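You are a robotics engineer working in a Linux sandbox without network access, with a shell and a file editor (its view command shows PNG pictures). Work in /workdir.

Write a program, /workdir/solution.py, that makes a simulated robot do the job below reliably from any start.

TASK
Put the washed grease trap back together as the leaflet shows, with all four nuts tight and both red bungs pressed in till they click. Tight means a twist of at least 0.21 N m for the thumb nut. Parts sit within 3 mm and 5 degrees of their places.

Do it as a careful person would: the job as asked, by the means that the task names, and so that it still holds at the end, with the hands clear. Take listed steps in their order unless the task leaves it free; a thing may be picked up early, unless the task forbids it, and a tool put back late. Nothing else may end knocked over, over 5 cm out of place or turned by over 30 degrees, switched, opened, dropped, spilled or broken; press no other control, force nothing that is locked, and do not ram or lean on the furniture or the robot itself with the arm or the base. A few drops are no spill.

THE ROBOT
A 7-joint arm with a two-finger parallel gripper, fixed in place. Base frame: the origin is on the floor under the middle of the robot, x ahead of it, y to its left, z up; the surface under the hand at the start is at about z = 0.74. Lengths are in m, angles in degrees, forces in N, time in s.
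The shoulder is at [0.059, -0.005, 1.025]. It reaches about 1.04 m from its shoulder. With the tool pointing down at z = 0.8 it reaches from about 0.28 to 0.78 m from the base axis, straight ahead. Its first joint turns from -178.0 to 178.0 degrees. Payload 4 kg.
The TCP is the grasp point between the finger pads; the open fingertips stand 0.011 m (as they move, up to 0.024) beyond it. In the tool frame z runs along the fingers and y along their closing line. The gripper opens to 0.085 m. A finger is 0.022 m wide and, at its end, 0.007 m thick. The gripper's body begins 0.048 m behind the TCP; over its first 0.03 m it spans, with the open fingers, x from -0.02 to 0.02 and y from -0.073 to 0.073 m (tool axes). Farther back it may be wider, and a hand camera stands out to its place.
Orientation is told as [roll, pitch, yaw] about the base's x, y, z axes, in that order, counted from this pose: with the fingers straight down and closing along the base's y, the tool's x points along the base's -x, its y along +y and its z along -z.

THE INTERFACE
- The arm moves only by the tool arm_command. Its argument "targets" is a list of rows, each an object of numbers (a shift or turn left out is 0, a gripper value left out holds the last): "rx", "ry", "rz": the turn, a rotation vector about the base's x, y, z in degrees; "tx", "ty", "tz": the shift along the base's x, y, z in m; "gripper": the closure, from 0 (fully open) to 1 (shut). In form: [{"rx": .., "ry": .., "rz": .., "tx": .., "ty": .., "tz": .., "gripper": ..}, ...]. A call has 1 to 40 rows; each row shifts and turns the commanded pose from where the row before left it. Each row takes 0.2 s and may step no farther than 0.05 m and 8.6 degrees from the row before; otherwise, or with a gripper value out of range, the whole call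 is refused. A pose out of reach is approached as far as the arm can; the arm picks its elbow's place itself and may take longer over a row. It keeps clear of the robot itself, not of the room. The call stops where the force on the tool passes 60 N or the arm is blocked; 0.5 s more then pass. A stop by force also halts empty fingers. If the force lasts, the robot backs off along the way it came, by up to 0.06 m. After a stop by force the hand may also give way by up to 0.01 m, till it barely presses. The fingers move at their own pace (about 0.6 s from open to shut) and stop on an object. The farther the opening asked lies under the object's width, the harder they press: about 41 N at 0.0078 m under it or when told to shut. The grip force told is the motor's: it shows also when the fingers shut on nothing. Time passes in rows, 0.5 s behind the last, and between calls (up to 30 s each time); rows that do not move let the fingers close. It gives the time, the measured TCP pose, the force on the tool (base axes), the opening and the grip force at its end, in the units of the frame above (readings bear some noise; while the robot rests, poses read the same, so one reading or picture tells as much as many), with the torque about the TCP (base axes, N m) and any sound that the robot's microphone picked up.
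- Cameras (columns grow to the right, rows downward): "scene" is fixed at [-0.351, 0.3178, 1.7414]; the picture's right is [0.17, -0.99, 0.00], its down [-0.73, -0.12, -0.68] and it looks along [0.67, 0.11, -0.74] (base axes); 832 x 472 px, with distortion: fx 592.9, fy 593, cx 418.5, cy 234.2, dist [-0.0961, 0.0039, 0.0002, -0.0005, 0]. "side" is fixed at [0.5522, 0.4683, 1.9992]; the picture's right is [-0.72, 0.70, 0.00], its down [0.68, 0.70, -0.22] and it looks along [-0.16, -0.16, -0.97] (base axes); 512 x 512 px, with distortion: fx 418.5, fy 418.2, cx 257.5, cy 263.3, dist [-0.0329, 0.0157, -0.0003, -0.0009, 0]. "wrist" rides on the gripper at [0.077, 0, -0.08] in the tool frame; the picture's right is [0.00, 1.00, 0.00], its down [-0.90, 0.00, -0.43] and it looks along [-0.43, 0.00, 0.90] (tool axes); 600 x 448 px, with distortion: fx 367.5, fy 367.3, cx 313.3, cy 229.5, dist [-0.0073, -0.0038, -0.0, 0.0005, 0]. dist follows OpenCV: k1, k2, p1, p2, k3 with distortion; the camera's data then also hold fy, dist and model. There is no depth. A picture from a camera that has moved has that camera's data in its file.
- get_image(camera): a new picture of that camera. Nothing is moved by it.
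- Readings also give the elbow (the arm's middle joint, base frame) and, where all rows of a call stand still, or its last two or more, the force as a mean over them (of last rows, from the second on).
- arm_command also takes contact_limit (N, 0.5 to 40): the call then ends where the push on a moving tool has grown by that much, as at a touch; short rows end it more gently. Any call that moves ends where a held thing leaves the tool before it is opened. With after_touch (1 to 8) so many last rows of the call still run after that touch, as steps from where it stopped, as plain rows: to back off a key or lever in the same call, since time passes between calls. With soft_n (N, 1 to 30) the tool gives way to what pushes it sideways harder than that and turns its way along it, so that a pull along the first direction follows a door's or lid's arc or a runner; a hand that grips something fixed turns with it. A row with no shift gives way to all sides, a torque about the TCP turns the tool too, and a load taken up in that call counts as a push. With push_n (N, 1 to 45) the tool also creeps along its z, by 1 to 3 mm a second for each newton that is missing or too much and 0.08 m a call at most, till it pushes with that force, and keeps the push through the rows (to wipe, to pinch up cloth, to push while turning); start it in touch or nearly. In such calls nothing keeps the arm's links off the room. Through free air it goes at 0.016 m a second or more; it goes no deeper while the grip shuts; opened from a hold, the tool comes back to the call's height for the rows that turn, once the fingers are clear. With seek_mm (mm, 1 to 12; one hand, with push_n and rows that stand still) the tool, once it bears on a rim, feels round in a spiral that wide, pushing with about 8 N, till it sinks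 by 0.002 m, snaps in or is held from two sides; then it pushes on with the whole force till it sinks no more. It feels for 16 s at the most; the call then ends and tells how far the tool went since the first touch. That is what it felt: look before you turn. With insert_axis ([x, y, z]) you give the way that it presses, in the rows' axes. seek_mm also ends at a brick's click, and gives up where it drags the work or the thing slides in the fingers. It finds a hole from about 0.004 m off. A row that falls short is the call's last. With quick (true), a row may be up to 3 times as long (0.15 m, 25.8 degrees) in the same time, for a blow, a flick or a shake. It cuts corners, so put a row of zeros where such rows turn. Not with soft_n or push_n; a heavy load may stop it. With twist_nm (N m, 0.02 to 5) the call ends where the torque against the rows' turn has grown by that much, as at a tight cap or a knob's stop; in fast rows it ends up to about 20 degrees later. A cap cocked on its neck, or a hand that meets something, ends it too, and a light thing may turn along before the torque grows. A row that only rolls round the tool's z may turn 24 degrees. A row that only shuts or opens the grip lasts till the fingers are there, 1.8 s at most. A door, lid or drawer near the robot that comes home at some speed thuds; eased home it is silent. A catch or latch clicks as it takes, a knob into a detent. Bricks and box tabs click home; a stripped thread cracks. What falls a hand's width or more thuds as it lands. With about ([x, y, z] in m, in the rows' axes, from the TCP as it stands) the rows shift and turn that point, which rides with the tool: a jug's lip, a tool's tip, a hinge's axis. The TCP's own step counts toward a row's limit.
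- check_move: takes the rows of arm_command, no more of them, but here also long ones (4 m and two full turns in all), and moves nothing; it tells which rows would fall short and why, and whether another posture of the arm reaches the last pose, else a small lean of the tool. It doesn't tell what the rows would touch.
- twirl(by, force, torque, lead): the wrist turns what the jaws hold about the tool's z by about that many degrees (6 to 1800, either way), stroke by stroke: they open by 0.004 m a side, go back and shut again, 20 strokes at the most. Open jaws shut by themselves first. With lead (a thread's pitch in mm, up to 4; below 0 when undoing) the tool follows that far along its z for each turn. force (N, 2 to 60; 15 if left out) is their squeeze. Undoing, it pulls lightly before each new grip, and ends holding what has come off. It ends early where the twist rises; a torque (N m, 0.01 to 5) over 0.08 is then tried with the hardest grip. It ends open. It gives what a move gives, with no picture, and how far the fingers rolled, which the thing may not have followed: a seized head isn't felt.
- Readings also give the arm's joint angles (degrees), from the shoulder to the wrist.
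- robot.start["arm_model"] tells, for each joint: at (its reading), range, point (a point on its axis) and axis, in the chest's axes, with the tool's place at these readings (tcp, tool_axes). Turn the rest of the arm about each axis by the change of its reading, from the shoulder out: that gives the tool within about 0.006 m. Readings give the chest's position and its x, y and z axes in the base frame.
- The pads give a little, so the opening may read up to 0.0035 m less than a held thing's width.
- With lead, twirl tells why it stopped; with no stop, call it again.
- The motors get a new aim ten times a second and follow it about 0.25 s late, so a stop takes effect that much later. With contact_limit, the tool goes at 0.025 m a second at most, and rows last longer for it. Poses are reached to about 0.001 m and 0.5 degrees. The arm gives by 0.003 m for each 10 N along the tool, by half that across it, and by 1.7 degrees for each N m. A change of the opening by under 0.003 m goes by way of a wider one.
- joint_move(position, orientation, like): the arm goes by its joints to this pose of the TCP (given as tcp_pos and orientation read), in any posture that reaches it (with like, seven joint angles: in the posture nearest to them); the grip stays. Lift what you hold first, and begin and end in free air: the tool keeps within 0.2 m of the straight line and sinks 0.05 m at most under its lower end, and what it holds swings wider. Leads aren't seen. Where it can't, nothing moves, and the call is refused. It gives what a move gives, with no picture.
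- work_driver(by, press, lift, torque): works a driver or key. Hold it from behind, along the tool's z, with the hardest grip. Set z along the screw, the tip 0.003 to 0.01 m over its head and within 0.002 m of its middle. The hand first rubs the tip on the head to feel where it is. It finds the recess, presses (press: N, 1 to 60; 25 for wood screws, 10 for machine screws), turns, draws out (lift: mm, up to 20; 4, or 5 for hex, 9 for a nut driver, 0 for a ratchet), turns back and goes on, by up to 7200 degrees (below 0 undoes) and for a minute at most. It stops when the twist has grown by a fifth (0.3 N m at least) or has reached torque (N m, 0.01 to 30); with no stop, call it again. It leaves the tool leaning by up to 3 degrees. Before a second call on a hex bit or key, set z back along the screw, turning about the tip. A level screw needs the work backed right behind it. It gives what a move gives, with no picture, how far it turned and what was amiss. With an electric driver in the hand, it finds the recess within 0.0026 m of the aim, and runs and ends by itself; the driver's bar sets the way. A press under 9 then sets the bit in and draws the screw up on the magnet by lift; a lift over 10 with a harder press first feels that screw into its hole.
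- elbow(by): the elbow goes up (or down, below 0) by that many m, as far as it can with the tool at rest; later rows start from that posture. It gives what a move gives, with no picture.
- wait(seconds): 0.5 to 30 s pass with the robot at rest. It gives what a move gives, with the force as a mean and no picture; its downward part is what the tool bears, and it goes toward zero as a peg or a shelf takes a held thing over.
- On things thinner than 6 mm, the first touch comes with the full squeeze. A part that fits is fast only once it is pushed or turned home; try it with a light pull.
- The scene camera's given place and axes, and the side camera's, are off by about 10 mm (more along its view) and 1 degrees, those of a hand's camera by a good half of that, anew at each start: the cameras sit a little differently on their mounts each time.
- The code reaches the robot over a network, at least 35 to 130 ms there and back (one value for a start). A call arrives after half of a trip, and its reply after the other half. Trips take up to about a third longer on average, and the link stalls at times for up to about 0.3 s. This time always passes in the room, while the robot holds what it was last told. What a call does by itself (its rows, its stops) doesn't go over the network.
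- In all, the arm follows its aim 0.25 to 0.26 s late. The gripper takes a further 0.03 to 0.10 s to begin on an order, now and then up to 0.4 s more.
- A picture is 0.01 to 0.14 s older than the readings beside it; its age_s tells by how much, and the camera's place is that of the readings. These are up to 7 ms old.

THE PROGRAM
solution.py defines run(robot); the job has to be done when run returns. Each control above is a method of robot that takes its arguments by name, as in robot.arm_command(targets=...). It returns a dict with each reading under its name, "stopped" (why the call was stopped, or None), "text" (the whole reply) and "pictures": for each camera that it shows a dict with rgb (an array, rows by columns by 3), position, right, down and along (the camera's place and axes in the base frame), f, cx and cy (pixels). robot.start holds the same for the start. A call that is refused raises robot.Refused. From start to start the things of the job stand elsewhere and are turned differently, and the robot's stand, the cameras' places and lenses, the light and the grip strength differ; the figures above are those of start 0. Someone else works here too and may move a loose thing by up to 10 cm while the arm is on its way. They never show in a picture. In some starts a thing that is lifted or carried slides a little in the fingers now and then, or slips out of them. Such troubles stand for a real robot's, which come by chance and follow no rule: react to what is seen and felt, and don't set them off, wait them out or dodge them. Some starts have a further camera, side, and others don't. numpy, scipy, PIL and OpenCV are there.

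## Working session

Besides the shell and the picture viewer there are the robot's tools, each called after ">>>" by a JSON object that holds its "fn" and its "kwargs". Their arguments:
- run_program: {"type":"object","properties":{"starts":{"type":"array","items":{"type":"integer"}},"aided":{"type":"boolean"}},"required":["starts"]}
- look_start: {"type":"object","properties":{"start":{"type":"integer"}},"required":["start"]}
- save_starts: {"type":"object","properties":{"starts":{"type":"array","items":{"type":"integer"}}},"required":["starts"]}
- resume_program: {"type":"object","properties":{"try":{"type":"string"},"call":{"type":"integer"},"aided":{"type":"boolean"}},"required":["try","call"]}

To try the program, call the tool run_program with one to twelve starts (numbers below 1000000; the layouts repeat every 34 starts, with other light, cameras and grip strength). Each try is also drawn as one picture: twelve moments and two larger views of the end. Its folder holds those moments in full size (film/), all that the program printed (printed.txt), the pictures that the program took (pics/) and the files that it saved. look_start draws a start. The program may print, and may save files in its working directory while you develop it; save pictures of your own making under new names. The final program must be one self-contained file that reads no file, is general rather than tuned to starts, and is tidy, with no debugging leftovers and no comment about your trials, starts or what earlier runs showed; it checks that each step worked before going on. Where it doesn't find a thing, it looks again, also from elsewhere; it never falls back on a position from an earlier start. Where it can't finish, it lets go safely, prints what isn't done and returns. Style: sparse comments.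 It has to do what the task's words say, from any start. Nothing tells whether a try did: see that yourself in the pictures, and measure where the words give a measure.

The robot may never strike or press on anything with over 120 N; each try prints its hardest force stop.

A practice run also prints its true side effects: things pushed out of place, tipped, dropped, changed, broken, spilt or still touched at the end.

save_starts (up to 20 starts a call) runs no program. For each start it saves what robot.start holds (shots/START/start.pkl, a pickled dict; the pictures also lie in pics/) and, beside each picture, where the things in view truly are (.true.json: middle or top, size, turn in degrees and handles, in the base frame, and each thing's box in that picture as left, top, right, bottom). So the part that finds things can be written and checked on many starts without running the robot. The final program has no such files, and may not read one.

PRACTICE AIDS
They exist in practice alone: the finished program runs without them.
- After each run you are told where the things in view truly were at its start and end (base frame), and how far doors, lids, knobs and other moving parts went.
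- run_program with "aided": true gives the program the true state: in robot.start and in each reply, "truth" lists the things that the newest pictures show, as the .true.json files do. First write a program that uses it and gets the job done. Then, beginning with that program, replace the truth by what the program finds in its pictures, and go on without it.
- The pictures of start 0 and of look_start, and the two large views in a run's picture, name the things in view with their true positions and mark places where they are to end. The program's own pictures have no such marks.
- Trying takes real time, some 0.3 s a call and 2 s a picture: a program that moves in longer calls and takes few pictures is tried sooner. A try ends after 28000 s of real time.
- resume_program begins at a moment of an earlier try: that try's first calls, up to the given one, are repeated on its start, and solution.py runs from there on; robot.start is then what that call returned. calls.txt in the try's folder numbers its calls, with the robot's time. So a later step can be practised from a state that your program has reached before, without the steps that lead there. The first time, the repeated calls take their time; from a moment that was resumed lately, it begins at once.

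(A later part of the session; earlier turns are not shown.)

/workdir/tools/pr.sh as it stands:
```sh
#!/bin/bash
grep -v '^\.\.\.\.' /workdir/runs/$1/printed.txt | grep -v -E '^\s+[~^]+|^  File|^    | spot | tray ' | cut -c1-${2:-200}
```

```bash
cd /workdir && cat src/g_job.py src/z_debug.py
```

```text
# ---------------------------------------------------------------- the thumb nuts

PITCH = 1.25 * MM
SNUG, TIGHT, UTMOST = 0.18, 0.21, 0.38
FREE_RUN = 1800


class NutDriver:
    """Runs one nut down its stud in strokes about the stud's axis, leaning where the arm is short."""

    def __init__(self, hand, seat):
        self.hand, self.arm, self.seat = hand, hand.arm, seat
        self.place = self.stance = None

    def turned(self, angle, sink=0.0, step=8.2):
        count = int(abs(angle) / step) + 1
        return [raised(swing(self.place, -Z * angle * t) @ self.arm.aim, -sink * t) for t in np.arange(1, count + 1) / count]

    def room(self):
        poses = np.array([swing(self.place, -Z * angle) @ self.arm.aim for angle in range(10, 271, 10)])
        clear = np.isfinite(self.arm.strain(poses)) & (clearance(poses, hand_balls(0.036), self.hand.scene.things()) > MM)
        return 10 * int(np.argmin(np.r_[clear, False]))

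    def start(self, target):
        """Turns the held nut onto the stud until it withstands a light pull."""
        arm, hand = self.arm, self.hand
        for nudge in nudges_for(self.seat)[:7]:
            trial = nudge @ target
            if self.place is not None:
                hand.back_off(0.012)
                hand.check_grip()
                hand.scene.travel(hand.tool_for(trial, 0.02))
            arm.settle(hand.tool_for(trial, 10 * MM))
            if not arm.feel(hand.tool_for(trial, 2 * MM), 3):
                raise Failed("it missed the stud")
            self.place = hand.held().place
            angle = min(self.room(), 150)
            log("nut touch", (self.place - trial[:3, 3]) / MM, angle, hand.held())  #DBG
            arm.follow([raised(arm.aim, -1.7 * MM)], rest=1)
            arm.follow(self.turned(angle, PITCH * angle / 360), rest=1, twist_nm=0.25)
            self.place, height = hand.held().place, arm.pose[2, 3]
            arm.follow([raised(arm.aim, height + 2.5 * MM - arm.aim[2, 3])], rest=2)
            log("pull", arm.force, (arm.pose[2, 3] - height) / MM, hand.held())  #DBG
            if arm.pose[2, 3] < height + MM:
                arm.follow([raised(arm.aim, -2.5 * MM)])
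                return
        raise Failed("it does not take the thread")

    def centre(self):
        nut, scene = Thing(NUT, shift(self.place)), self.hand.scene
        seen, score = fit(nut, [scene.look()], freedom(self.place, (2, 2, 0)), (), (8, 4, 3))
        log("centre", (seen.place - self.place) / MM, score, seen)  #DBG
        if score > 0.45:
            self.place = seen.place

    def best_stance(self):
        """The grasp, about the nut's foot, from which the longest stroke can be made."""
        options = []
        for tilt in TILTS:
            poses, cost = self.hand.placing_costs(self.seat, HOLDS[NUT].grasp(tilt, MM))
            options.append((cost.min() + 0.15 * abs(tilt), shift(-self.seat.pose[:3, 3]) @ poses[cost.argmin()]))
        return min(options, key=first)[1]

    def stroke(self, angle, squeeze, twist, step=8.2):
        """Grips, turns, opens and goes back; returns whether the twist was reached, and the angle turned."""
        arm, width = self.arm, HOLDS[NUT].width
        arm.set_gap(width - squeeze)
        if abs(arm.gap - width) > 2 * MM:
            raise Failed("it came off the stud")
        begin, left = arm.aim, max(0.0, self.place[2] - self.seat.pose[2, 3])
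        stop = arm.follow(self.turned(angle, min(left, PITCH * angle / 360), step), twist_nm=twist)
        if stop:
            angle = (10 - turn_between(begin, arm.pose)[2]) % 360 - 10
        log("stroke", twist, angle, bool(stop), arm.force, arm.gap / MM, left / MM, Thing(NUT, shift(self.place)))  #DBG
        self.place = self.place - Z * min(left, PITCH * angle / 360)
        astray = norm(arm.force[:2]) > 4
        arm.set_gap(0.038)
        arm.follow([*self.turned(-angle)[:-1], shift(self.place) @ self.stance], rest=2)
        if astray:
            self.centre()
            arm.settle(shift(self.place) @ self.stance)
        return "torque" in (stop or ""), angle

    def tighten(self, length):
        """Pulls the nut up to a safe twist or as far as the pads hold; true if it then withstands the twist asked."""
        left = 720
        while left > 0:
            resisted, _ = self.stroke(length, SQUEEZE, UTMOST, 6.1)
            left -= 360 if resisted else length
        return any(self.stroke(length, SQUEEZE, TIGHT + 0.01)[0] for _ in range(720 // length))

    def run_down(self, place):
        """Spins the nut down with a light grip, then pulls it tight; returns the twist that it has withstood."""
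        self.place, self.stance = place, self.best_stance()
        self.hand.back_off(0.025)
        self.hand.scene.travel(raised(shift(self.place) @ self.stance, 0.025), 0.038)
        self.centre()
        self.arm.settle(shift(self.place) @ self.stance)
        length, total, resisted, twist = max(30, self.room() // 30 * 30), 0, False, 0.0
        while total < 1.7 * FREE_RUN:
            firm = resisted or total + length / 2 > FREE_RUN
            resisted, angle = self.stroke(length, *((SQUEEZE, SNUG) if firm else (3.5 * MM, 0.14)))
            total += max(angle, 30)
            if firm and resisted:
                if self.tighten(length):
                    log("NOTE tight", self.arm.reading["grip_force"], total)  #DBG
                    return TIGHT
                total, twist = total + 400, SNUG
        return twist


# ---------------------------------------------------------------- the job

PATIENCE = 4000
PRESS = 40


def leaflet_steps(tank):
    over_rim = RIM - 7
    steps = [Seat(STANDPIPE, tank, SOCKETS["standpipe"], 0, 7, [over_rim, 18]),
             Seat(CARTRIDGE, tank, SOCKETS["cartridge"], 0, 7, [over_rim, 18]),
             Seat(BELL, tank, SOCKETS["standpipe"], 0, 39, [RIM - 39, 34])]
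    steps += [Seat(shape, tank, SLOTS[shape.colour], 0, 7, [over_rim, 93]) for shape in (ORANGE, BLUE, BLACK)]
    steps += [Seat(BASKET, tank, -89.5, 0, 7, [over_rim]), Seat(LID, tank, 0, 0, RIM, [20])]
    steps += [Seat(COLLAR, tank, x, y, RIM + 3, [17], STUD) for x, y in STUDS]
    steps += [Seat(NUT, tank, x, y, RIM + 12, [8], COLLAR) for x, y in STUDS[[0, 3, 1, 2]]]
    return steps + [Seat(BUNG, tank, x, 0, RIM + 1.4, [7], PORT) for x in PORTS]


class Job:
    def __init__(self, robot):
        self.arm = Arm(robot)
        self.scene = Scene(self.arm)
        self.hand = Hand(self.scene)
        self.steps, self.slack_nuts = [], 0

    def fetch(self, seat):
        """Gets a part for the seat into the hand, first moving it into the open or upright where that is needed."""
        scene, hand, drags = self.scene, self.hand, 0
        for _ in range(10):
            if self.arm.reading["t"] > PATIENCE:
                raise Failed("it is taking too long")
            if not scene.parts(seat.shape) and not scene.search(seat.shape, scene.table_cells(), 6):
                raise Failed("it is nowhere to be seen")
            plan = hand.plan(scene.parts(seat.shape), seat, drags)
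            thing = plan.thing
            describe(plan, seat)  #DBG
            if plan.drag is not None:
                hand.drag(plan.grasp, plan.opening, plan.drag)
                drags += 1
            elif hand.pick(plan):
                if plan.seat is seat:
                    return
                thing, hand.dropped = hand.set_down(plan.seat), None
                hand.back_off(0.06)
            else:
                hand.misses.append(plan.pose @ plan.grasp)
            scene.find_again(thing)
        raise Failed("it could not be picked up")

    def clicked(self):
        return "snap" in self.arm.heard or "click" in self.arm.heard

    def press_bung(self, seat):
        """Presses straight down on the bung with the shut fingers, in its middle and then all round, until it clicks."""
        arm, hand = self.arm, self.hand
        head = apply(seat.pose, Z * BUNG.height)
        for offset in (0 * X, *apply(turn(Z * heading(arm.shoulder - head)), circle(3) * 8 * MM)):
            pose = None if self.clicked() else hand.fingertip_pose(head + offset, self.scene.things())
            if pose is None:
                continue
            hand.back_off(0.04)
            self.scene.travel(raised(pose, 0.025), 0.0)
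            arm.settle(raised(pose, 0.01))
            arm.feel(raised(pose, -5 * MM), 3)
            touch = arm.aim
            for _ in range(14):
                if self.clicked() or arm.force[2] > PRESS:
                    break
                arm.follow([shift(arm.force * (1, 1, 0) / SIDE_STIFFNESS - Z * 3.5 * MM) @ arm.aim], rest=1)
            log("pressed", arm.heard, (arm.pose[:3, 3] - pose[:3, 3]) / MM, arm.force)  #DBG
            arm.follow([raised(touch, 5 * MM)])
        return self.clicked()

    def insert(self, seat):
        """Puts the held part onto its seat."""
        hand = self.hand
        target = hand.bring(seat)
        self.arm.heard = ""
        if seat.shape is NUT:
            NutDriver(hand, seat).start(target)
            return
        near = 6 * MM if seat.shape is BUNG else HOME
        target = hand.lower(target, seat, near)
        log("seated", hand.height_over(target) / MM, self.arm.force, hand.held())  #DBG
        if hand.height_over(target) > near and hand.rises(target).max() > seat.gates[-1] - 4 * MM:
            raise Failed("it does not go in")

    def fit_part(self, seat):
        """Fetches a part, seats it, lets it go and makes it fast; true if it was felt to be home."""
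        fast = False
        try:
            self.fetch(seat)
            self.insert(seat)
        except Stuck:
            if norm(seat.miss(self.hand.origin)[:2]) > 5 * MM:
                raise
            fast = True
        part = self.hand.release()
        if seat.shape is NUT:
            twist = NutDriver(self.hand, seat).run_down(part.place)
            self.slack_nuts += twist == SNUG
            return twist > 0
        if seat.shape is BUNG:
            return self.press_bung(seat) or fast
        return abs(seat.miss(part)[2]) < HOME

    def attempt(self, seat):
        """One go at fitting a part; returns what went wrong, or None."""
        scene, hand = self.scene, self.hand
        hand.dropped = None
        try:
            felt, fault = self.fit_part(seat), "it is not home"
        except Failed as failure:
            log("NOTE fault", str(failure), hand.shape and hand.held())  #DBG
            felt, fault = False, str(failure)
            if hand.shape and not isinstance(failure, Slipped):
                hand.put_back()
            if hand.shape:
                hand.release()
        if not hand.dropped:
            return fault
        hand.back_off(max(0.07, min(seat.hover, 0.97 - self.arm.pose[2, 3])))
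        if norm(seat.miss(hand.dropped)[:2]) < 0.02:
            views = [scene.look()]
            if seat.shape is not LID:
                scene.track_tank(views, [Thing(seat.shape, seat.pose)])
            thing = Thing(seat.shape, seat.pose)
            if (felt or seat.shape not in (NUT, BUNG)) and scene.confirm(thing, views, 1 if felt else 2):
                scene.mounted.append(thing)
                return None
            log("NOT CONFIRMED")  #DBG
        scene.find_again(hand.dropped, seat.perches)
        for thing in scene.loose:
            if felt and thing.shape is seat.shape and norm(seat.miss(thing)) < 3 * MM and slant(thing.pose) < 4:
                scene.loose.remove(thing)
                scene.mounted.append(thing)
                return None
        return fault

    def mount(self, seat):
        log("=====", seat.shape.name)  #DBG
        idle = 0
        for _ in range(6):
            fault = self.attempt(seat)
            if not fault:
                return
            if not self.hand.dropped:
                idle += 1
                if idle > 1:
                    break
                for thing in self.scene.parts(seat.shape)[:1]:
                    self.scene.find_again(thing)
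        raise Failed(f"{seat.shape.name}: {fault}")

    def assemble(self):
        self.scene.survey()
        self.steps = leaflet_steps(self.scene.tank)
        while self.steps:
            snapshot(self)  #DBG
            self.mount(self.steps[0])
            self.steps.pop(0)

    def withdraw(self):
        arm = self.arm
        with contextlib.suppress(Failed):
            self.scene.travel(arm.drawn_in(raised(arm.aim, max(0.0, TABLE + 0.3 - arm.aim[2, 3]))))


def run(robot):
    job = Job(robot)
    try:
        job.assemble()
        print("The grease trap is back together.")
        if job.slack_nuts:
            print(f"Not proven tight: {job.slack_nuts} of the nuts, on which the pads slipped under {TIGHT} N m.")
    except Failed as failure:
        left = [seat.shape.name for seat in job.steps] or ["all parts"]
        print(f"Not done ({failure}). Still to fit: {', '.join(left)}.")
    job.withdraw()
# ================= debug layer
import pickle, time, traceback, base64
class D: robot=None; job=None; calls=0; views=[]; truth=[]; t=0; snaps=[]; pic=None; f=None; hist=[]; out=None
RESUME=None
def _true(th):
    c=[t for t in D.truth if th.shape.name.split()[0] in t['name'].split()]
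    if not c: return '<?>'
    t=min(c,key=lambda t:norm(th.middle-t['centre']));e=(th.middle-t['centre'])*1000
    return '<err %.1f %.1f %.1f t%d>'%(*e,t['tilt']) if norm(e)<60 else '<far>'
def _fmt(a):
    if isinstance(a,Thing): return _true(a)
    if isinstance(a,(float,np.floating)): return '%.3g'%a if abs(a)>=.1 else '%.3f'%a
    if isinstance(a,(list,tuple,np.ndarray)): return '['+' '.join(_fmt(x) for x in a)+']'
    return str(a)
def log(*a): print('%d v%d %.0fs'%(D.calls,len(D.views)-1,D.t),*map(_fmt,a),file=D.out)
def describe(p,seat):
    t=p.thing
    if p.drag is not None: return log('NOTE chosen DRAG',p.cost,p.drag/MM,t.middle,slant(t.pose))
    w=p.pose@p.grasp
    log(('' if p.seat is seat else 'NOTE via %s '%p.seat.angle)+'chosen',p.cost,'tilt',int(round(np.degrees(np.arcsin(-w[2,0])))),p.grasp[:3,3]/MM,p.opening/MM,t.middle,slant(t.pose))
def trace(arm,rows,limits):
    r=arm.reading;heard=''.join(l for l in r['text'].splitlines() if 'heard' in l)
    D.f.write('%d %.1f n%d %s p%s miss%s %s F%s T%s g%.1f/%.0f j%s %s %s\n'%(D.calls,r['t'],len(rows),limits or '',r['tcp_pos'],np.round((arm.pose[:3,3]-arm.aim[:3,3])*1000,1),np.round(turn_between(arm.aim,arm.pose),1),arm.force,r['torque'],arm.gap*1000,r['grip_force'],np.round(r['joint angles']).astype(int),heard,r['stopped'] or ''))
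    s=r['stopped'] or ''.join(l for l in r['text'].splitlines() if 'out of reach' in l)[44:]
    if heard or (s and 'changed by as much' not in s and 'torque grew' not in s): log('!!',heard,s[:150],arm.force,arm.gap*1000)
def _dump(L): return [(t.shape.name,TRAYS.index(t.shape) if t.shape in TRAYS else 0,t.pose) for t in L if t]
def _load(L):
    S={s.name:s for s in (*PARTS,TANK,LEAFLET,BENCH)}
    return [Thing(TRAYS[i] if n=='tray' else S[n],p) for n,i,p in L]
def keep(arm,view):
    h=D.job.hand
    D.views.append(dict({k:v for k,v in D.pic.items() if k!='rgb'},call=D.calls,tool=view.tool,gap=view.gap,things=_dump(D.job.scene.things()),truth=D.truth,held=h.shape and (h.shape.name,h.grip)))
def snapshot(job):
    s=job.scene
    D.snaps.append(dict(call=D.calls,tank=s.tank.pose,fixtures=_dump(s.fixtures),loose=_dump(s.loose),mounted=_dump(s.mounted),left=len(job.steps),offset=job.arm.camera.offset,white=job.arm.camera.white,aim=job.arm.aim,asked=job.arm.asked_gap,model=D.robot.start['arm_model']))
class Spy:
    def __init__(s,r): s.r=r;s.start=dict(r.start);s.Refused=r.Refused
    def __getattr__(s,n):
        def f(**k):
            r=getattr(s.r,n)(**k);D.calls+=1;D.t=r.get('t',D.t)
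            if r.get('truth'): D.truth=r['truth'];D.hist.append((D.calls,D.t,r.get('tcp_pos'),r.get('orientation'),r.get('finger_gap'),r['truth']))
            if n=='get_image': D.pic=r['pictures'][k['camera']]
            return r
        return f
_init=Job.__init__
def _spy_init(self,robot): D.job=self;_init(self,robot)
Job.__init__=_spy_init
_run=run
def run(robot):
    D.robot=Spy(robot);D.f=open('trace.txt','w');D.out=open('log.txt','w');t0=time.time()
    try:
        if RESUME:
            r=D.robot.wait(seconds=.5);st=D.st=min(pickle.loads(base64.b64decode(RESUME)),key=lambda s:norm(s['aim'][:3,3]-r['tcp_pos']));D.calls=st['call']+1;D.robot.start=dict(r,arm_model=st['model'])
            def survey(s):
                a=s.arm;a.camera.offset,a.camera.white,a.aim,a.asked_gap=st['offset'],st['white'],st['aim'],st['asked']
                s.tank=Thing(TANK,st['tank']);s.fixtures,s.loose,s.mounted=(_load(st[k]) for k in ('fixtures','loose','mounted'));s.bench=s.fixtures[0];s.look()
            Scene.survey=survey;steps=leaflet_steps
            globals()['leaflet_steps']=lambda tank:steps(tank)[-st['left']:][:st.get('count',99)]
        _run(D.robot)
    except Exception: log('EXC',traceback.format_exc())
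    D.f.close();c=D.job.arm.camera
    pickle.dump(dict(views=D.views,snaps=D.snaps,offset=c.offset,white=c.white,hist=D.hist),open('log.pkl','wb'))
    D.out.close();D.out=None;log('END left',len(D.job.steps or []),'real',time.time()-t0,'cpu',time.process_time())
```

```bash
cd /workdir && cat src/a_core.py src/d_arm.py
```

```text
"""Reassembles the grease trap in the leaflet's order, guided by the hand camera and by touch."""
import collections
import contextlib
import copy
import functools
import itertools
import operator

import cv2
import numpy as np
from scipy.spatial.transform import Rotation

MM = 0.001
X, Y, Z = np.eye(3)
TABLE = 0.74
FINGERS_DOWN = np.diag([-1.0, 1.0, -1.0, 1.0])
first, second = operator.itemgetter(0), operator.itemgetter(1)


class Failed(Exception):
    """A step did not work out."""


class Slipped(Failed):
    """The held part has left the fingers."""


class Stuck(Failed):
    """The held part withstands a light pull."""


# ---------------------------------------------------------------- poses (4 x 4, metres, degrees)

def shift(offset):
    pose = np.eye(4)
    pose[:3, 3] = offset
    return pose


def turn(vector):
    pose = np.eye(4)
    pose[:3, :3] = cv2.Rodrigues(np.radians(np.asarray(vector, float)))[0]
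    return pose


def stand(x, y, z, yaw=0.0):
    return shift((x, y, z)) @ turn(Z * yaw)


def raised(pose, height):
    return shift(Z * height) @ pose


def swing(point, vector):
    return shift(point) @ turn(vector) @ shift(-np.asarray(point))


def inverse(pose):
    back = np.eye(4)
    back[:3, :3] = pose[:3, :3].T
    back[:3, 3] = -pose[:3, 3] @ pose[:3, :3]
    return back


def apply(pose, points):
    return np.asarray(points) @ pose[:3, :3].T + pose[:3, 3]


def turn_between(a, b):
    return Rotation.from_matrix(b[:3, :3] @ a[:3, :3].T).as_rotvec(degrees=True)


def heading(vector):
    return np.degrees(np.arctan2(vector[1], vector[0]))


def slant(pose):
    return np.degrees(np.arccos(np.clip(pose[2, 2], -1, 1)))


def wrap(angle, period=360):
    return (angle + period / 2) % period - period / 2


def norm(vectors):
    return np.sqrt(np.einsum("...i,...i", vectors, vectors))


def unit(vectors):
    return vectors / (norm(vectors)[..., None] + 1e-12)


def tool_axes(yaw, tilt=0.0, roll=0.0):
    """Tool orientation whose camera looks toward yaw; a negative tilt raises the camera."""
    return turn(Z * yaw) @ turn(X * roll) @ turn(-Y * tilt) @ FINGERS_DOWN


# ---------------------------------------------------------------- reach and clearance

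UPPER_ARM, FOREARM, HAND = 0.421, 0.314, 0.3095
NEAREST, FARTHEST, CRAMPED = 0.25, 0.731, 0.2
WIDE = 0.085
SIDE_STIFFNESS = 3000


@functools.lru_cache(256)
def hand_balls(gap):
    """The gripper, its camera and the wrist as balls: x, y, z in tool axes and a radius."""
    half, tip = gap / 2, tip_length(gap)
    finger = [(x, half + 0.0037, tip - z, 0.004) for x in (-0.0075, 0, 0.0075) for z in (0.0035, 0.009, 0.016, 0.027)]
    finger += [(x, half + y, tip - 0.0013, 0.0015) for x in (-0.0097, 0.0097) for y in (0.0013, 0.0057)]
    finger += [(0, half + 0.008, tip - 0.015, 0.006), (0, half + 0.01, tip - 0.028, 0.009)]
    for x in (-0.01, 0.01):
        joint, knuckle = np.array([x, half + 0.023, tip - 0.051, 0.01]), np.array([x, 0.058, -0.076, 0.013])
        finger += [(x, half + 0.009, tip - 0.045, 0.0095), (x, 0.045, -0.09, 0.016), *np.linspace(joint, knuckle, 4)]
    body = [(*point, 0.014) for point in circle(8) * 0.026 - Z * 0.078]
    body += [(0, 0, -0.104, 0.04), *[(0, 0, z, 0.048) for z in np.arange(-0.145, -0.34, -0.035)]]
    body += [(0.083, 0, -0.088, 0.028), (0.06, 0, -0.115, 0.03), (0.05, 0, -0.2, 0.03)]
    body += [(-0.05, y, z, 0.014) for y in (-0.008, 0.008) for z in (-0.094, -0.107, -0.12)]
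    body += [(0.055, y, -0.165, 0.03) for y in (-0.025, 0.025)]
    return np.vstack([finger, np.array(finger) * (1, -1, 1, 1), body])


def clearance(poses, balls, things, enough=0.03):
    """For each tool pose, the room between its balls and whatever rises above the lowest of them."""
    poses = np.asarray(poses)
    points = np.einsum("nij,bj->nbi", poses[:, :3, :3], balls[:, :3]) + poses[:, None, :3, 3]
    radii = np.broadcast_to(balls[:, 3], points.shape[:2])
    lowest = (points[..., 2] - radii).min()
    room = np.full(radii.shape, enough)
    low, high = points.min((0, 1)), points.max((0, 1))
    for thing in things:
        if norm(np.clip(thing.place, low, high) - thing.place) > thing.shape.extent + radii.max() + enough:
            continue
        near = norm(points - thing.place) < thing.shape.extent + radii + enough
        if near.any():
            room[near] = np.minimum(room[near], thing.distance(points[near], lowest) - radii[near])
    return room.min(1)


def drawn_back(poses, height):
    """Tool poses lifted by a height without any move across the pads."""
    across, moved = poses[..., :3, 1], poses.copy()
    way = Z - across * across[..., 2:]
    moved[..., :3, 3] += way / np.maximum(way[..., 2:], 0.5) * height
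    return moved


def lean_and_spin(pose):
    axis = np.cross(-Z, pose[:3, 2])
    lean = unit(axis) * np.degrees(np.arctan2(norm(axis), -pose[2, 2]))
    return lean, heading((turn(-lean) @ pose @ FINGERS_DOWN)[:, 0])


# ---------------------------------------------------------------- the arm

class Arm:
    def __init__(self, robot):
        self.robot, self.camera, self.heard = robot, Camera(), ""
        joints = robot.start["arm_model"]["point"]
        self.shoulder = np.add(robot.start["chest position"], [*joints[0][:2], joints[1][2]])
        self.note(robot.start)
        self.aim, self.asked_gap, self.facing = self.pose, self.gap, heading(self.wrist(self.pose))
        self.unload()

    def unload(self):
        self.load, self.foot, self.least_gap = np.zeros((0, 4)), np.zeros(3), -1.0

    def note(self, reading):
        self.reading, self.gap = reading, reading["finger_gap"]
        pose = shift(reading["tcp_pos"])
        pose[:3, :3] = Rotation.from_euler("xyz", reading["orientation"], degrees=True).as_matrix()
        self.pose = pose @ FINGERS_DOWN
        self.force = np.array(reading.get("mean force", reading["wrist_force"]))
        self.heard += "".join(line for line in reading.get("text", "").splitlines() if line.startswith("heard"))

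    def call(self, control, **arguments):
        try:
            return getattr(self.robot, control)(**arguments)
        except self.robot.Refused as refusal:
            self.aim = self.pose
            raise Failed(f"the robot refused {control} ({refusal})") from refusal

    def wrist(self, poses):
        return poses[..., :3, 3] - HAND * poses[..., :3, 2] - self.shoulder

    def posture(self, poses):
        """Stretch of the arm, bend of the wrist and angle of the last joint, with the elbow up."""
        wrist, across, along = self.wrist(poses), poses[..., :3, 1], poses[..., :3, 2]
        stretch, out = norm(wrist), unit(wrist)
        cosine = np.clip((stretch ** 2 + FOREARM ** 2 - UPPER_ARM ** 2) / (2 * stretch * FOREARM), -1, 1)[..., None]
        left = unit(np.cross(Z, out))
        forearm = out * cosine - np.cross(out, left) * np.sqrt(1 - cosine ** 2)
        hinge = unit(np.cross(along, forearm))
        bend = np.arccos(np.clip((forearm * along).sum(-1), -1, 1)) * np.sign(0.3 - (hinge * left).sum(-1))
        roll = np.arctan2((np.cross(across, hinge) * along).sum(-1), (hinge * across).sum(-1))
        return stretch, np.degrees(bend), np.degrees(roll)

    def strain(self, poses, slack=0.0):
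        """How near each pose takes the arm to its limits; infinite beyond them."""
        stretch, bend, roll = self.posture(np.asarray(poses))
        ahead = apply(turn(-Z * self.facing), self.wrist(np.asarray(poses)))
        cosine = np.clip((stretch ** 2 + UPPER_ARM ** 2 - FOREARM ** 2) / (2 * stretch * UPPER_ARM), -1, 1)
        upper_arm = np.degrees(np.arccos(ahead[..., 2] / stretch) - np.arccos(cosine))
        within = (stretch > NEAREST) & (stretch < FARTHEST + slack) & (bend > 15) & (bend < 110) & (np.abs(roll) < 172)
        within &= (norm(ahead[..., :2]) > CRAMPED) & (ahead[..., 0] > 0.03)
        strain = (roll / 140) ** 2 + 3 * (ramp(stretch, 0.7, 0.735) + ramp(stretch, 0.29, 0.25) + ramp(bend, 25, 15)
                                          + ramp(np.abs(roll), 150, 172) + ramp(upper_arm, 16, 6))
        return np.where(within, strain, np.inf)

    def leaned(self, pose):
        """The pose, leaned about the foot of what is held by the few degrees that bring it within reach."""
        axis, pivot = unit(np.cross(self.wrist(pose), Z)), apply(pose, self.foot)
        for angle in np.arange(0, 8.1, 0.25):
            trial = swing(pivot, axis * angle) @ pose
            if norm(self.wrist(trial)) < FARTHEST + 0.5 * MM:
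                break
        return trial

    def drawn_in(self, pose):
        """The pose, shifted level toward or away from the shoulder until the arm can stretch to it."""
        wrist = self.wrist(pose)
        level = np.sqrt(max(np.clip(norm(wrist), NEAREST, FARTHEST) ** 2 - wrist[2] ** 2, CRAMPED ** 2))
        return shift(np.r_[unit(wrist[:2]) * level - wrist[:2], 0]) @ pose

    def blend(self, start, end):
        """Closely spaced poses from start to end that turn the way the last joint allows."""
        (lean, spin), (end_lean, end_spin) = lean_and_spin(start), lean_and_spin(end)
        rolls = [self.posture(pose)[2] for pose in (start, end)]
        for index, pose in enumerate((start, end)):
            if norm(turn_between(pose, self.aim)) < 1:
                rolls[index] = self.reading["joint angles"][6] + wrap(rolls[index] - self.reading["joint angles"][6])
        rough = rolls[1] - rolls[0] + wrap(heading(self.wrist(end)) - heading(self.wrist(start)))
        by, move = rough + wrap(end_spin - spin - rough), end[:3, 3] - start[:3, 3]
        count = int(max(norm(move) / 0.025, np.hypot(by, norm(end_lean - lean)) / 7.5)) + 1
        return [self.drawn_in(shift(start[:3, 3] + move * t) @ turn(lean + (end_lean - lean) * t)
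                              @ turn(Z * (spin + by * t)) @ FINGERS_DOWN) for t in np.arange(1, count + 1) / count]

    def follow(self, poses, gap=None, rest=0, step=0.03, **limits):
        """Goes through the poses; returns why it stopped early, or None."""
        start, rows = self.aim, []
        for pose in map(self.leaned, poses):
            change = np.r_[pose[:3, 3] - self.aim[:3, 3], turn_between(self.aim, pose)]
            count = int(max(norm(change[:3]) / step, norm(change[3:]) / 8.4)) + 1
            rows += [dict(zip(("tx", "ty", "tz", "rx", "ry", "rz"), (change / count).tolist()))] * count
            start, self.aim = self.aim, pose
        rows += [{}] * rest
        if gap is not None and abs(gap - self.asked_gap) > 3.1 * MM:
            rows = [{**(rows or [{}])[0], "gripper": float(np.clip(1 - gap / WIDE, 0, 1))}] + rows[1:]
            self.asked_gap = gap
        for begin in range(0, len(rows), 40):
            self.note(self.call("arm_command", targets=rows[begin:begin + 40], **limits))
            trace(self, rows[begin:begin + 40], limits)  #DBG
            stop, text = self.reading["stopped"], self.reading["text"]
            if "now the measured" in text or "push_n" in limits:
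                self.aim = self.pose
            elif stop:
                line = self.aim[:3, 3] - start[:3, 3]
                share = (self.pose[:3, 3] - start[:3, 3]) @ line / (line @ line + 1e-12)
                twist = turn_between(start, self.aim) * np.clip(share, 0, 1)
                self.aim = shift(line * share) @ swing(start[:3, 3], twist) @ start
                self.trim(0)
            elif "out of reach" in text:
                far = norm((self.pose - self.aim)[:3, 3]) > 4 * MM or norm(turn_between(self.pose, self.aim)) > 3
                stop, self.aim = "it fell short" if far else None, self.pose
            if self.gap < self.least_gap:
                raise Slipped("it slipped out of the fingers")
            if stop:
                return stop
        if rest >= 2 and norm(self.force[:2]) < 1.5:
            self.trim(0.5)
        return None

    def trim(self, share):
        """Moves the kept idea of the commanded pose toward the measured one."""
        foot = apply(self.aim, self.foot)
        miss, twist = apply(self.pose, self.foot) - foot, turn_between(self.aim, self.pose)
        if norm(miss) > 4 * MM or norm(twist) > 2:
            self.aim = self.pose
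        else:
            self.aim = shift(miss * share) @ swing(foot, twist * share / 2) @ self.aim

    def feel(self, pose, limit=5, rest=1):
        """Goes to a pose gently; true if something is touched on the way."""
        return bool(self.follow([pose], rest=rest, contact_limit=limit))

    def settle(self, pose):
        """Goes to a pose gently and works off the joints' play; true if something is touched."""
        for _ in range(5):
            if self.feel(pose, 4, 2):
                return True
            miss = apply(self.pose, self.foot) - apply(pose, self.foot)
            if norm(miss[:2]) < 0.45 * MM or norm(self.force[:2]) > 1.5:
                break
            self.trim(0.5)
        return False

    def relax(self):
        """Gives way to a sideways push until it is gone."""
        for _ in range(5):
            self.rest()
            if norm(self.force[:2]) < 1.5:
                break
            self.follow([shift(self.force * (1, 1, 0) / SIDE_STIFFNESS) @ self.aim])

    def set_gap(self, gap):
        self.follow([], gap)

    def rest(self):
        self.note(self.call("wait", seconds=0.5))

    def bears(self, weight):
        if -self.force[2] > weight - 1:
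            self.rest()
        return -self.force[2] > weight

    def raise_elbow(self):
        if abs(self.reading["joint angles"][2]) > 45:
            self.note(self.call("elbow", by=0.3))
            self.trim(0.5)
        if abs(self.reading["joint angles"][2]) > 80 or self.reading["joint angles"][5] < -20:
            self.unwind()

    def unwind(self):
        """Brings the arm by its joints into a plain posture high over the table."""
        self.follow([self.drawn_in(raised(self.aim, max(0.0, 1.15 - self.aim[2, 3])))])
        if self.pose[2, 3] > (1.05 if len(self.load) else 1.0):
            home = apply(stand(*self.shoulder[:2], 1.15, self.facing), X * 0.42)
            self.note(self.call("joint_move", position=home.tolist(), orientation=[0, 0, float(wrap(self.facing + 180))],
                                like=[float(self.facing), 10, 0, 80, 0, 90, 0]))
            log("NOTE unwound", self.reading["joint angles"])  #DBG
            self.aim = self.pose

    def look(self):
        view = View(self.call("get_image", camera="wrist")["pictures"]["wrist"], self.camera, self.pose, self.gap)
        keep(self, view)  #DBG
        return view
```

```bash
cd /workdir && grep -A3 "chosen DRAG" runs/0{17,20,21,24,28,29}_start*/printed.txt | grep -E "DRAG|likeliest" | cut -c6-170 | head -50; bash tools/pr.sh 030_start33 | grep -v gone | head -40
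```

```text
020_start10/printed.txt:720 v129 1330s NOTE chosen DRAG 24.4 [-22 0.000 0.000] [0.398 0.362 0.752] 0.000
020_start24/printed.txt:262 v74 470s NOTE chosen DRAG 24.4 [22 0.000 0.000] [0.151 0.349 0.749] 0.000
020_start24/printed.txt:300 v83 545s NOTE chosen DRAG 26.7 [-22 0.000 0.000] [0.257 0.383 0.749] 0.000
020_start29/printed.txt:276 v78 471s NOTE chosen DRAG 24.6 [-8.42 -20.3 0.000] [0.485 0.111 0.749] 0.000
020_start7/printed.txt:359 v100 571s NOTE chosen DRAG 28.2 [-20.3 -8.42 0.000] [0.337 0.36 0.749] 0.000
020_start9/printed.txt:812 v281 1831s NOTE chosen DRAG 93.1 [15.6 15.6 0.000] [0.484 0.442 0.87] 87.9
020_start9/printed.txt:861 v301 2185s NOTE chosen DRAG 500 [22 0.000 0.000] [0.39 0.117 0.746] 0.000
020_start9/printed.txt:911 v321 2517s NOTE chosen DRAG 500 [22 0.000 0.000] [0.211 0.293 0.746] 0.000
020_start9/printed.txt:921 v323 2566s NOTE chosen DRAG 500 [22 0.000 0.000] [0.232 0.293 0.744] 0.000
021_start20/printed.txt:489 v108 943s NOTE chosen DRAG 25.7 [-0.000 -22 0.000] [0.359 0.266 0.752] 0.000
021_start20/printed.txt:504 v110 998s NOTE chosen DRAG 28 [-0.000 -22 0.000] [0.359 0.266 0.752] 0.000
021_start20/printed.txt:518 v112 1048s NOTE chosen DRAG 27.9 [-0.000 -22 0.000] [0.359 0.266 0.753] 0.000
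021_start20/printed.txt:532 v114 1099s NOTE chosen DRAG 28 [-0.000 -22 0.000] [0.359 0.265 0.753] 0.000
021_start20/printed.txt:542 v116 1144s NOTE chosen DRAG 28 [-0.000 -22 0.000] [0.359 0.266 0.752] 0.000
021_start20/printed.txt:637 v125 1431s NOTE chosen DRAG 29.1 [0.000 22 0.000] [0.638 0.339 0.748] 0.000
021_start21/printed.txt:287 v83 464s NOTE chosen DRAG 36.4 [-22 0.000 0.000] [0.393 0.31 0.749] 0.000
024_start78/printed.txt:620 v110 1244s NOTE chosen DRAG 24.4 [-22 0.000 0.000] [0.398 0.361 0.752] 0.000
024_start79/printed.txt:344 v93 548s NOTE chosen DRAG 28.1 [-0.000 -22 0.000] [0.153 -0.268 0.749] 0.000
024_start79/printed.txt:616 v128 1295s NOTE chosen DRAG 26.8 [-22 0.000 0.000] [0.233 -0.314 0.752] 0.000
029_start40/printed.txt:348 v90 613s NOTE chosen DRAG 45.7 [-20.3 -8.42 0.000] [0.382 0.382 0.749] 0.000
029_start40/printed.txt-364 v92 675s likeliest collar 2 0.883 [0.362 0.373 0.749] 0.000 <err 0.5 -0.8 0.6 t0>
029_start40/printed.txt:670 v127 1412s NOTE chosen DRAG 24.5 [-22 0.000 0.000] [0.403 0.336 0.752] 0.000
029_start40/printed.txt-681 v129 1466s likeliest nut 2 0.888 [0.382 0.337 0.751] 0.000 <far>
029_start41/printed.txt:298 v89 456s NOTE chosen DRAG 28.2 [-20.3 -8.42 0.000] [0.337 0.36 0.749] 0.000
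029_start43/printed.txt:383 v85 565s NOTE chosen DRAG 24.8 [15.6 -15.6 0.000] [0.269 0.422 0.749] 0.000
029_start43/printed.txt:417 v94 630s NOTE chosen DRAG 28.6 [20.3 8.42 0.000] [0.222 0.363 0.749] 0.000
029_start43/printed.txt-431 v96 661s likeliest collar 2 0.881 [0.241 0.372 0.747] 0.000 <err -0.0 -0.1 -0.6 t0>
029_start44/printed.txt:676 v124 1312s NOTE chosen DRAG 24.4 [-22 0.000 0.000] [0.398 0.36 0.753] 0.000
029_start44/printed.txt-687 v126 1364s likeliest nut 2 0.779 [0.378 0.362 0.753] 0.000 <far>
029_start45/printed.txt:307 v92 493s NOTE chosen DRAG 28.2 [-0.000 -22 0.000] [0.152 -0.268 0.749] 0.000
029_start45/printed.txt:572 v122 1217s NOTE chosen DRAG 26.8 [-22 0.000 0.000] [0.233 -0.313 0.752] 0.000
029_start48/printed.txt:543 v117 1180s NOTE chosen DRAG 123 [-22 0.000 0.000] [0.364 0.373 0.752] 177
029_start48/printed.txt-554 v119 1235s likeliest nut 2 0.762 [0.344 0.373 0.749] 0.000 <err -0.3 -0.7 -1.5 t180>
029_start49/printed.txt:311 v85 484s NOTE chosen DRAG 27.7 [15.6 15.6 0.000] [0.297 0.195 0.749] 0.000
24 v10 49s gauge 0.788 [0.209 0.657] [0.428 0.497 0.74] [1.01 -9.19 -2.66]
24 v10 49s bench [0.78 0.7 0.639] [0.209 0.283 0.74] 45
24 v10 49s leaflet [0.675 0.325 0.8 0.312 0.263 0.263]
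26 v11 78s [[65 -37.6 9] 0]
33 v12 87s 0 [-0.21 -0.020 -0.27] [43.8 -37.3 26.5] [[65 -37.6 9] 0]
35 v13 88s 1 [-0.78 -1.51 0.86] [45.9 -37.8 26.6] [[67.1 -38.3 9] 0]
37 v14 90s 2 [-0.42 -1.19 0.69] [49.2 -37.4 26.8] [[69.9 -38.3 9] 0]
39 v15 91s 3 [-0.88 -0.62 0.27] [51.4 -37.9 25.7] [[72.8 -38.3 9] 0]
41 v16 92s 4 [-0.66 -1.07 0.64] [54.2 -37.6 25.6] [[75.6 -38.3 9] 0]
43 v17 94s 5 [-1.37 -0.31 0.7] [56.9 -37.4 26] [[78.4 -38.3 9] 0]
45 v18 95s 6 [-0.15 -0.28 0.050] [59.8 -37 26] [[82 -39 9] 0]
47 v19 96s 7 [-1.43 -1.17 0.76] [61.9 -37.3 26.5] [[83.4 -39 9] 0]
49 v20 98s 8 [-0.62 -1.4 0.52] [63.9 -36.8 25.7] [[84.8 -39 9] 0]
51 v21 99s 9 [-1.19 -0.33 0.28] [66.8 -36.9 26.3] [[87.6 -39 9] 0]
53 v22 100s 10 [-0.85 -0.9 0.35] [69.9 -36.8 25] [[91.2 -39.7 9] 0]
55 v23 102s 11 [-0.45 -0.19 0.040] [72.4 -37.1 25.1] [[94 -39.7 9] 0]
57 v24 104s 12 [-1.03 -0.53 -0.32] [74.2 -37.4 25.7] [[95.4 -39.7 9] 0]
59 v25 105s 13 [-0.92 -1.02 0.68] [77.1 -37.3 26] [[98.2 -39.7 9] 0]
61 v26 106s 14 [-2.25 -1.62 1.54] [79.3 -36.8 26.1] [[101 -39.7 9] 0]
63 v27 108s 15 [-5.57 -4.2 2.53] [79.5 -36.8 25.7] [[101 -39.7 9] 0]
65 v28 109s 16 [-8.58 -3.95 2.37] [80.4 -35.8 25.6] [[102 -39 9] 0]
67 v29 110s 17 [-6.31 -2.3 1.6] [84.5 -35.5 25.5] [[105 -38.3 9] 0]
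69 v30 112s 18 [-9.15 -4.51 3.01] [84.6 -35.5 25.6] [[105 -38.3 9] 0]
71 v31 113s 19 [-10.1 -4.42 3.21] [87.1 -34.7 25.5] [[109 -37.6 9] 0]
73 v32 114s 20 [-11.9 -7.76 4.6] [87.3 -34.7 25.5] [[109 -37.6 9] 0]
77 v34 117s [[109 -37.6 9] 0] [[305 -3.48 68] 0]
77 v34 117s find again collar
81 v36 122s likeliest collar 2 0.821 [0.313 0.333 0.75] 0.000 <err -0.4 0.0 0.7 t0>
81 v36 122s examine [0.313 0.333 0.75]
83 v37 126s likeliest collar 2 0.812 [0.312 0.333 0.75] 2.95 <err -0.5 -0.2 1.4 t0>
The grease trap is back together.
84 v37 130s END left 18 real 139 cpu 27.5
```

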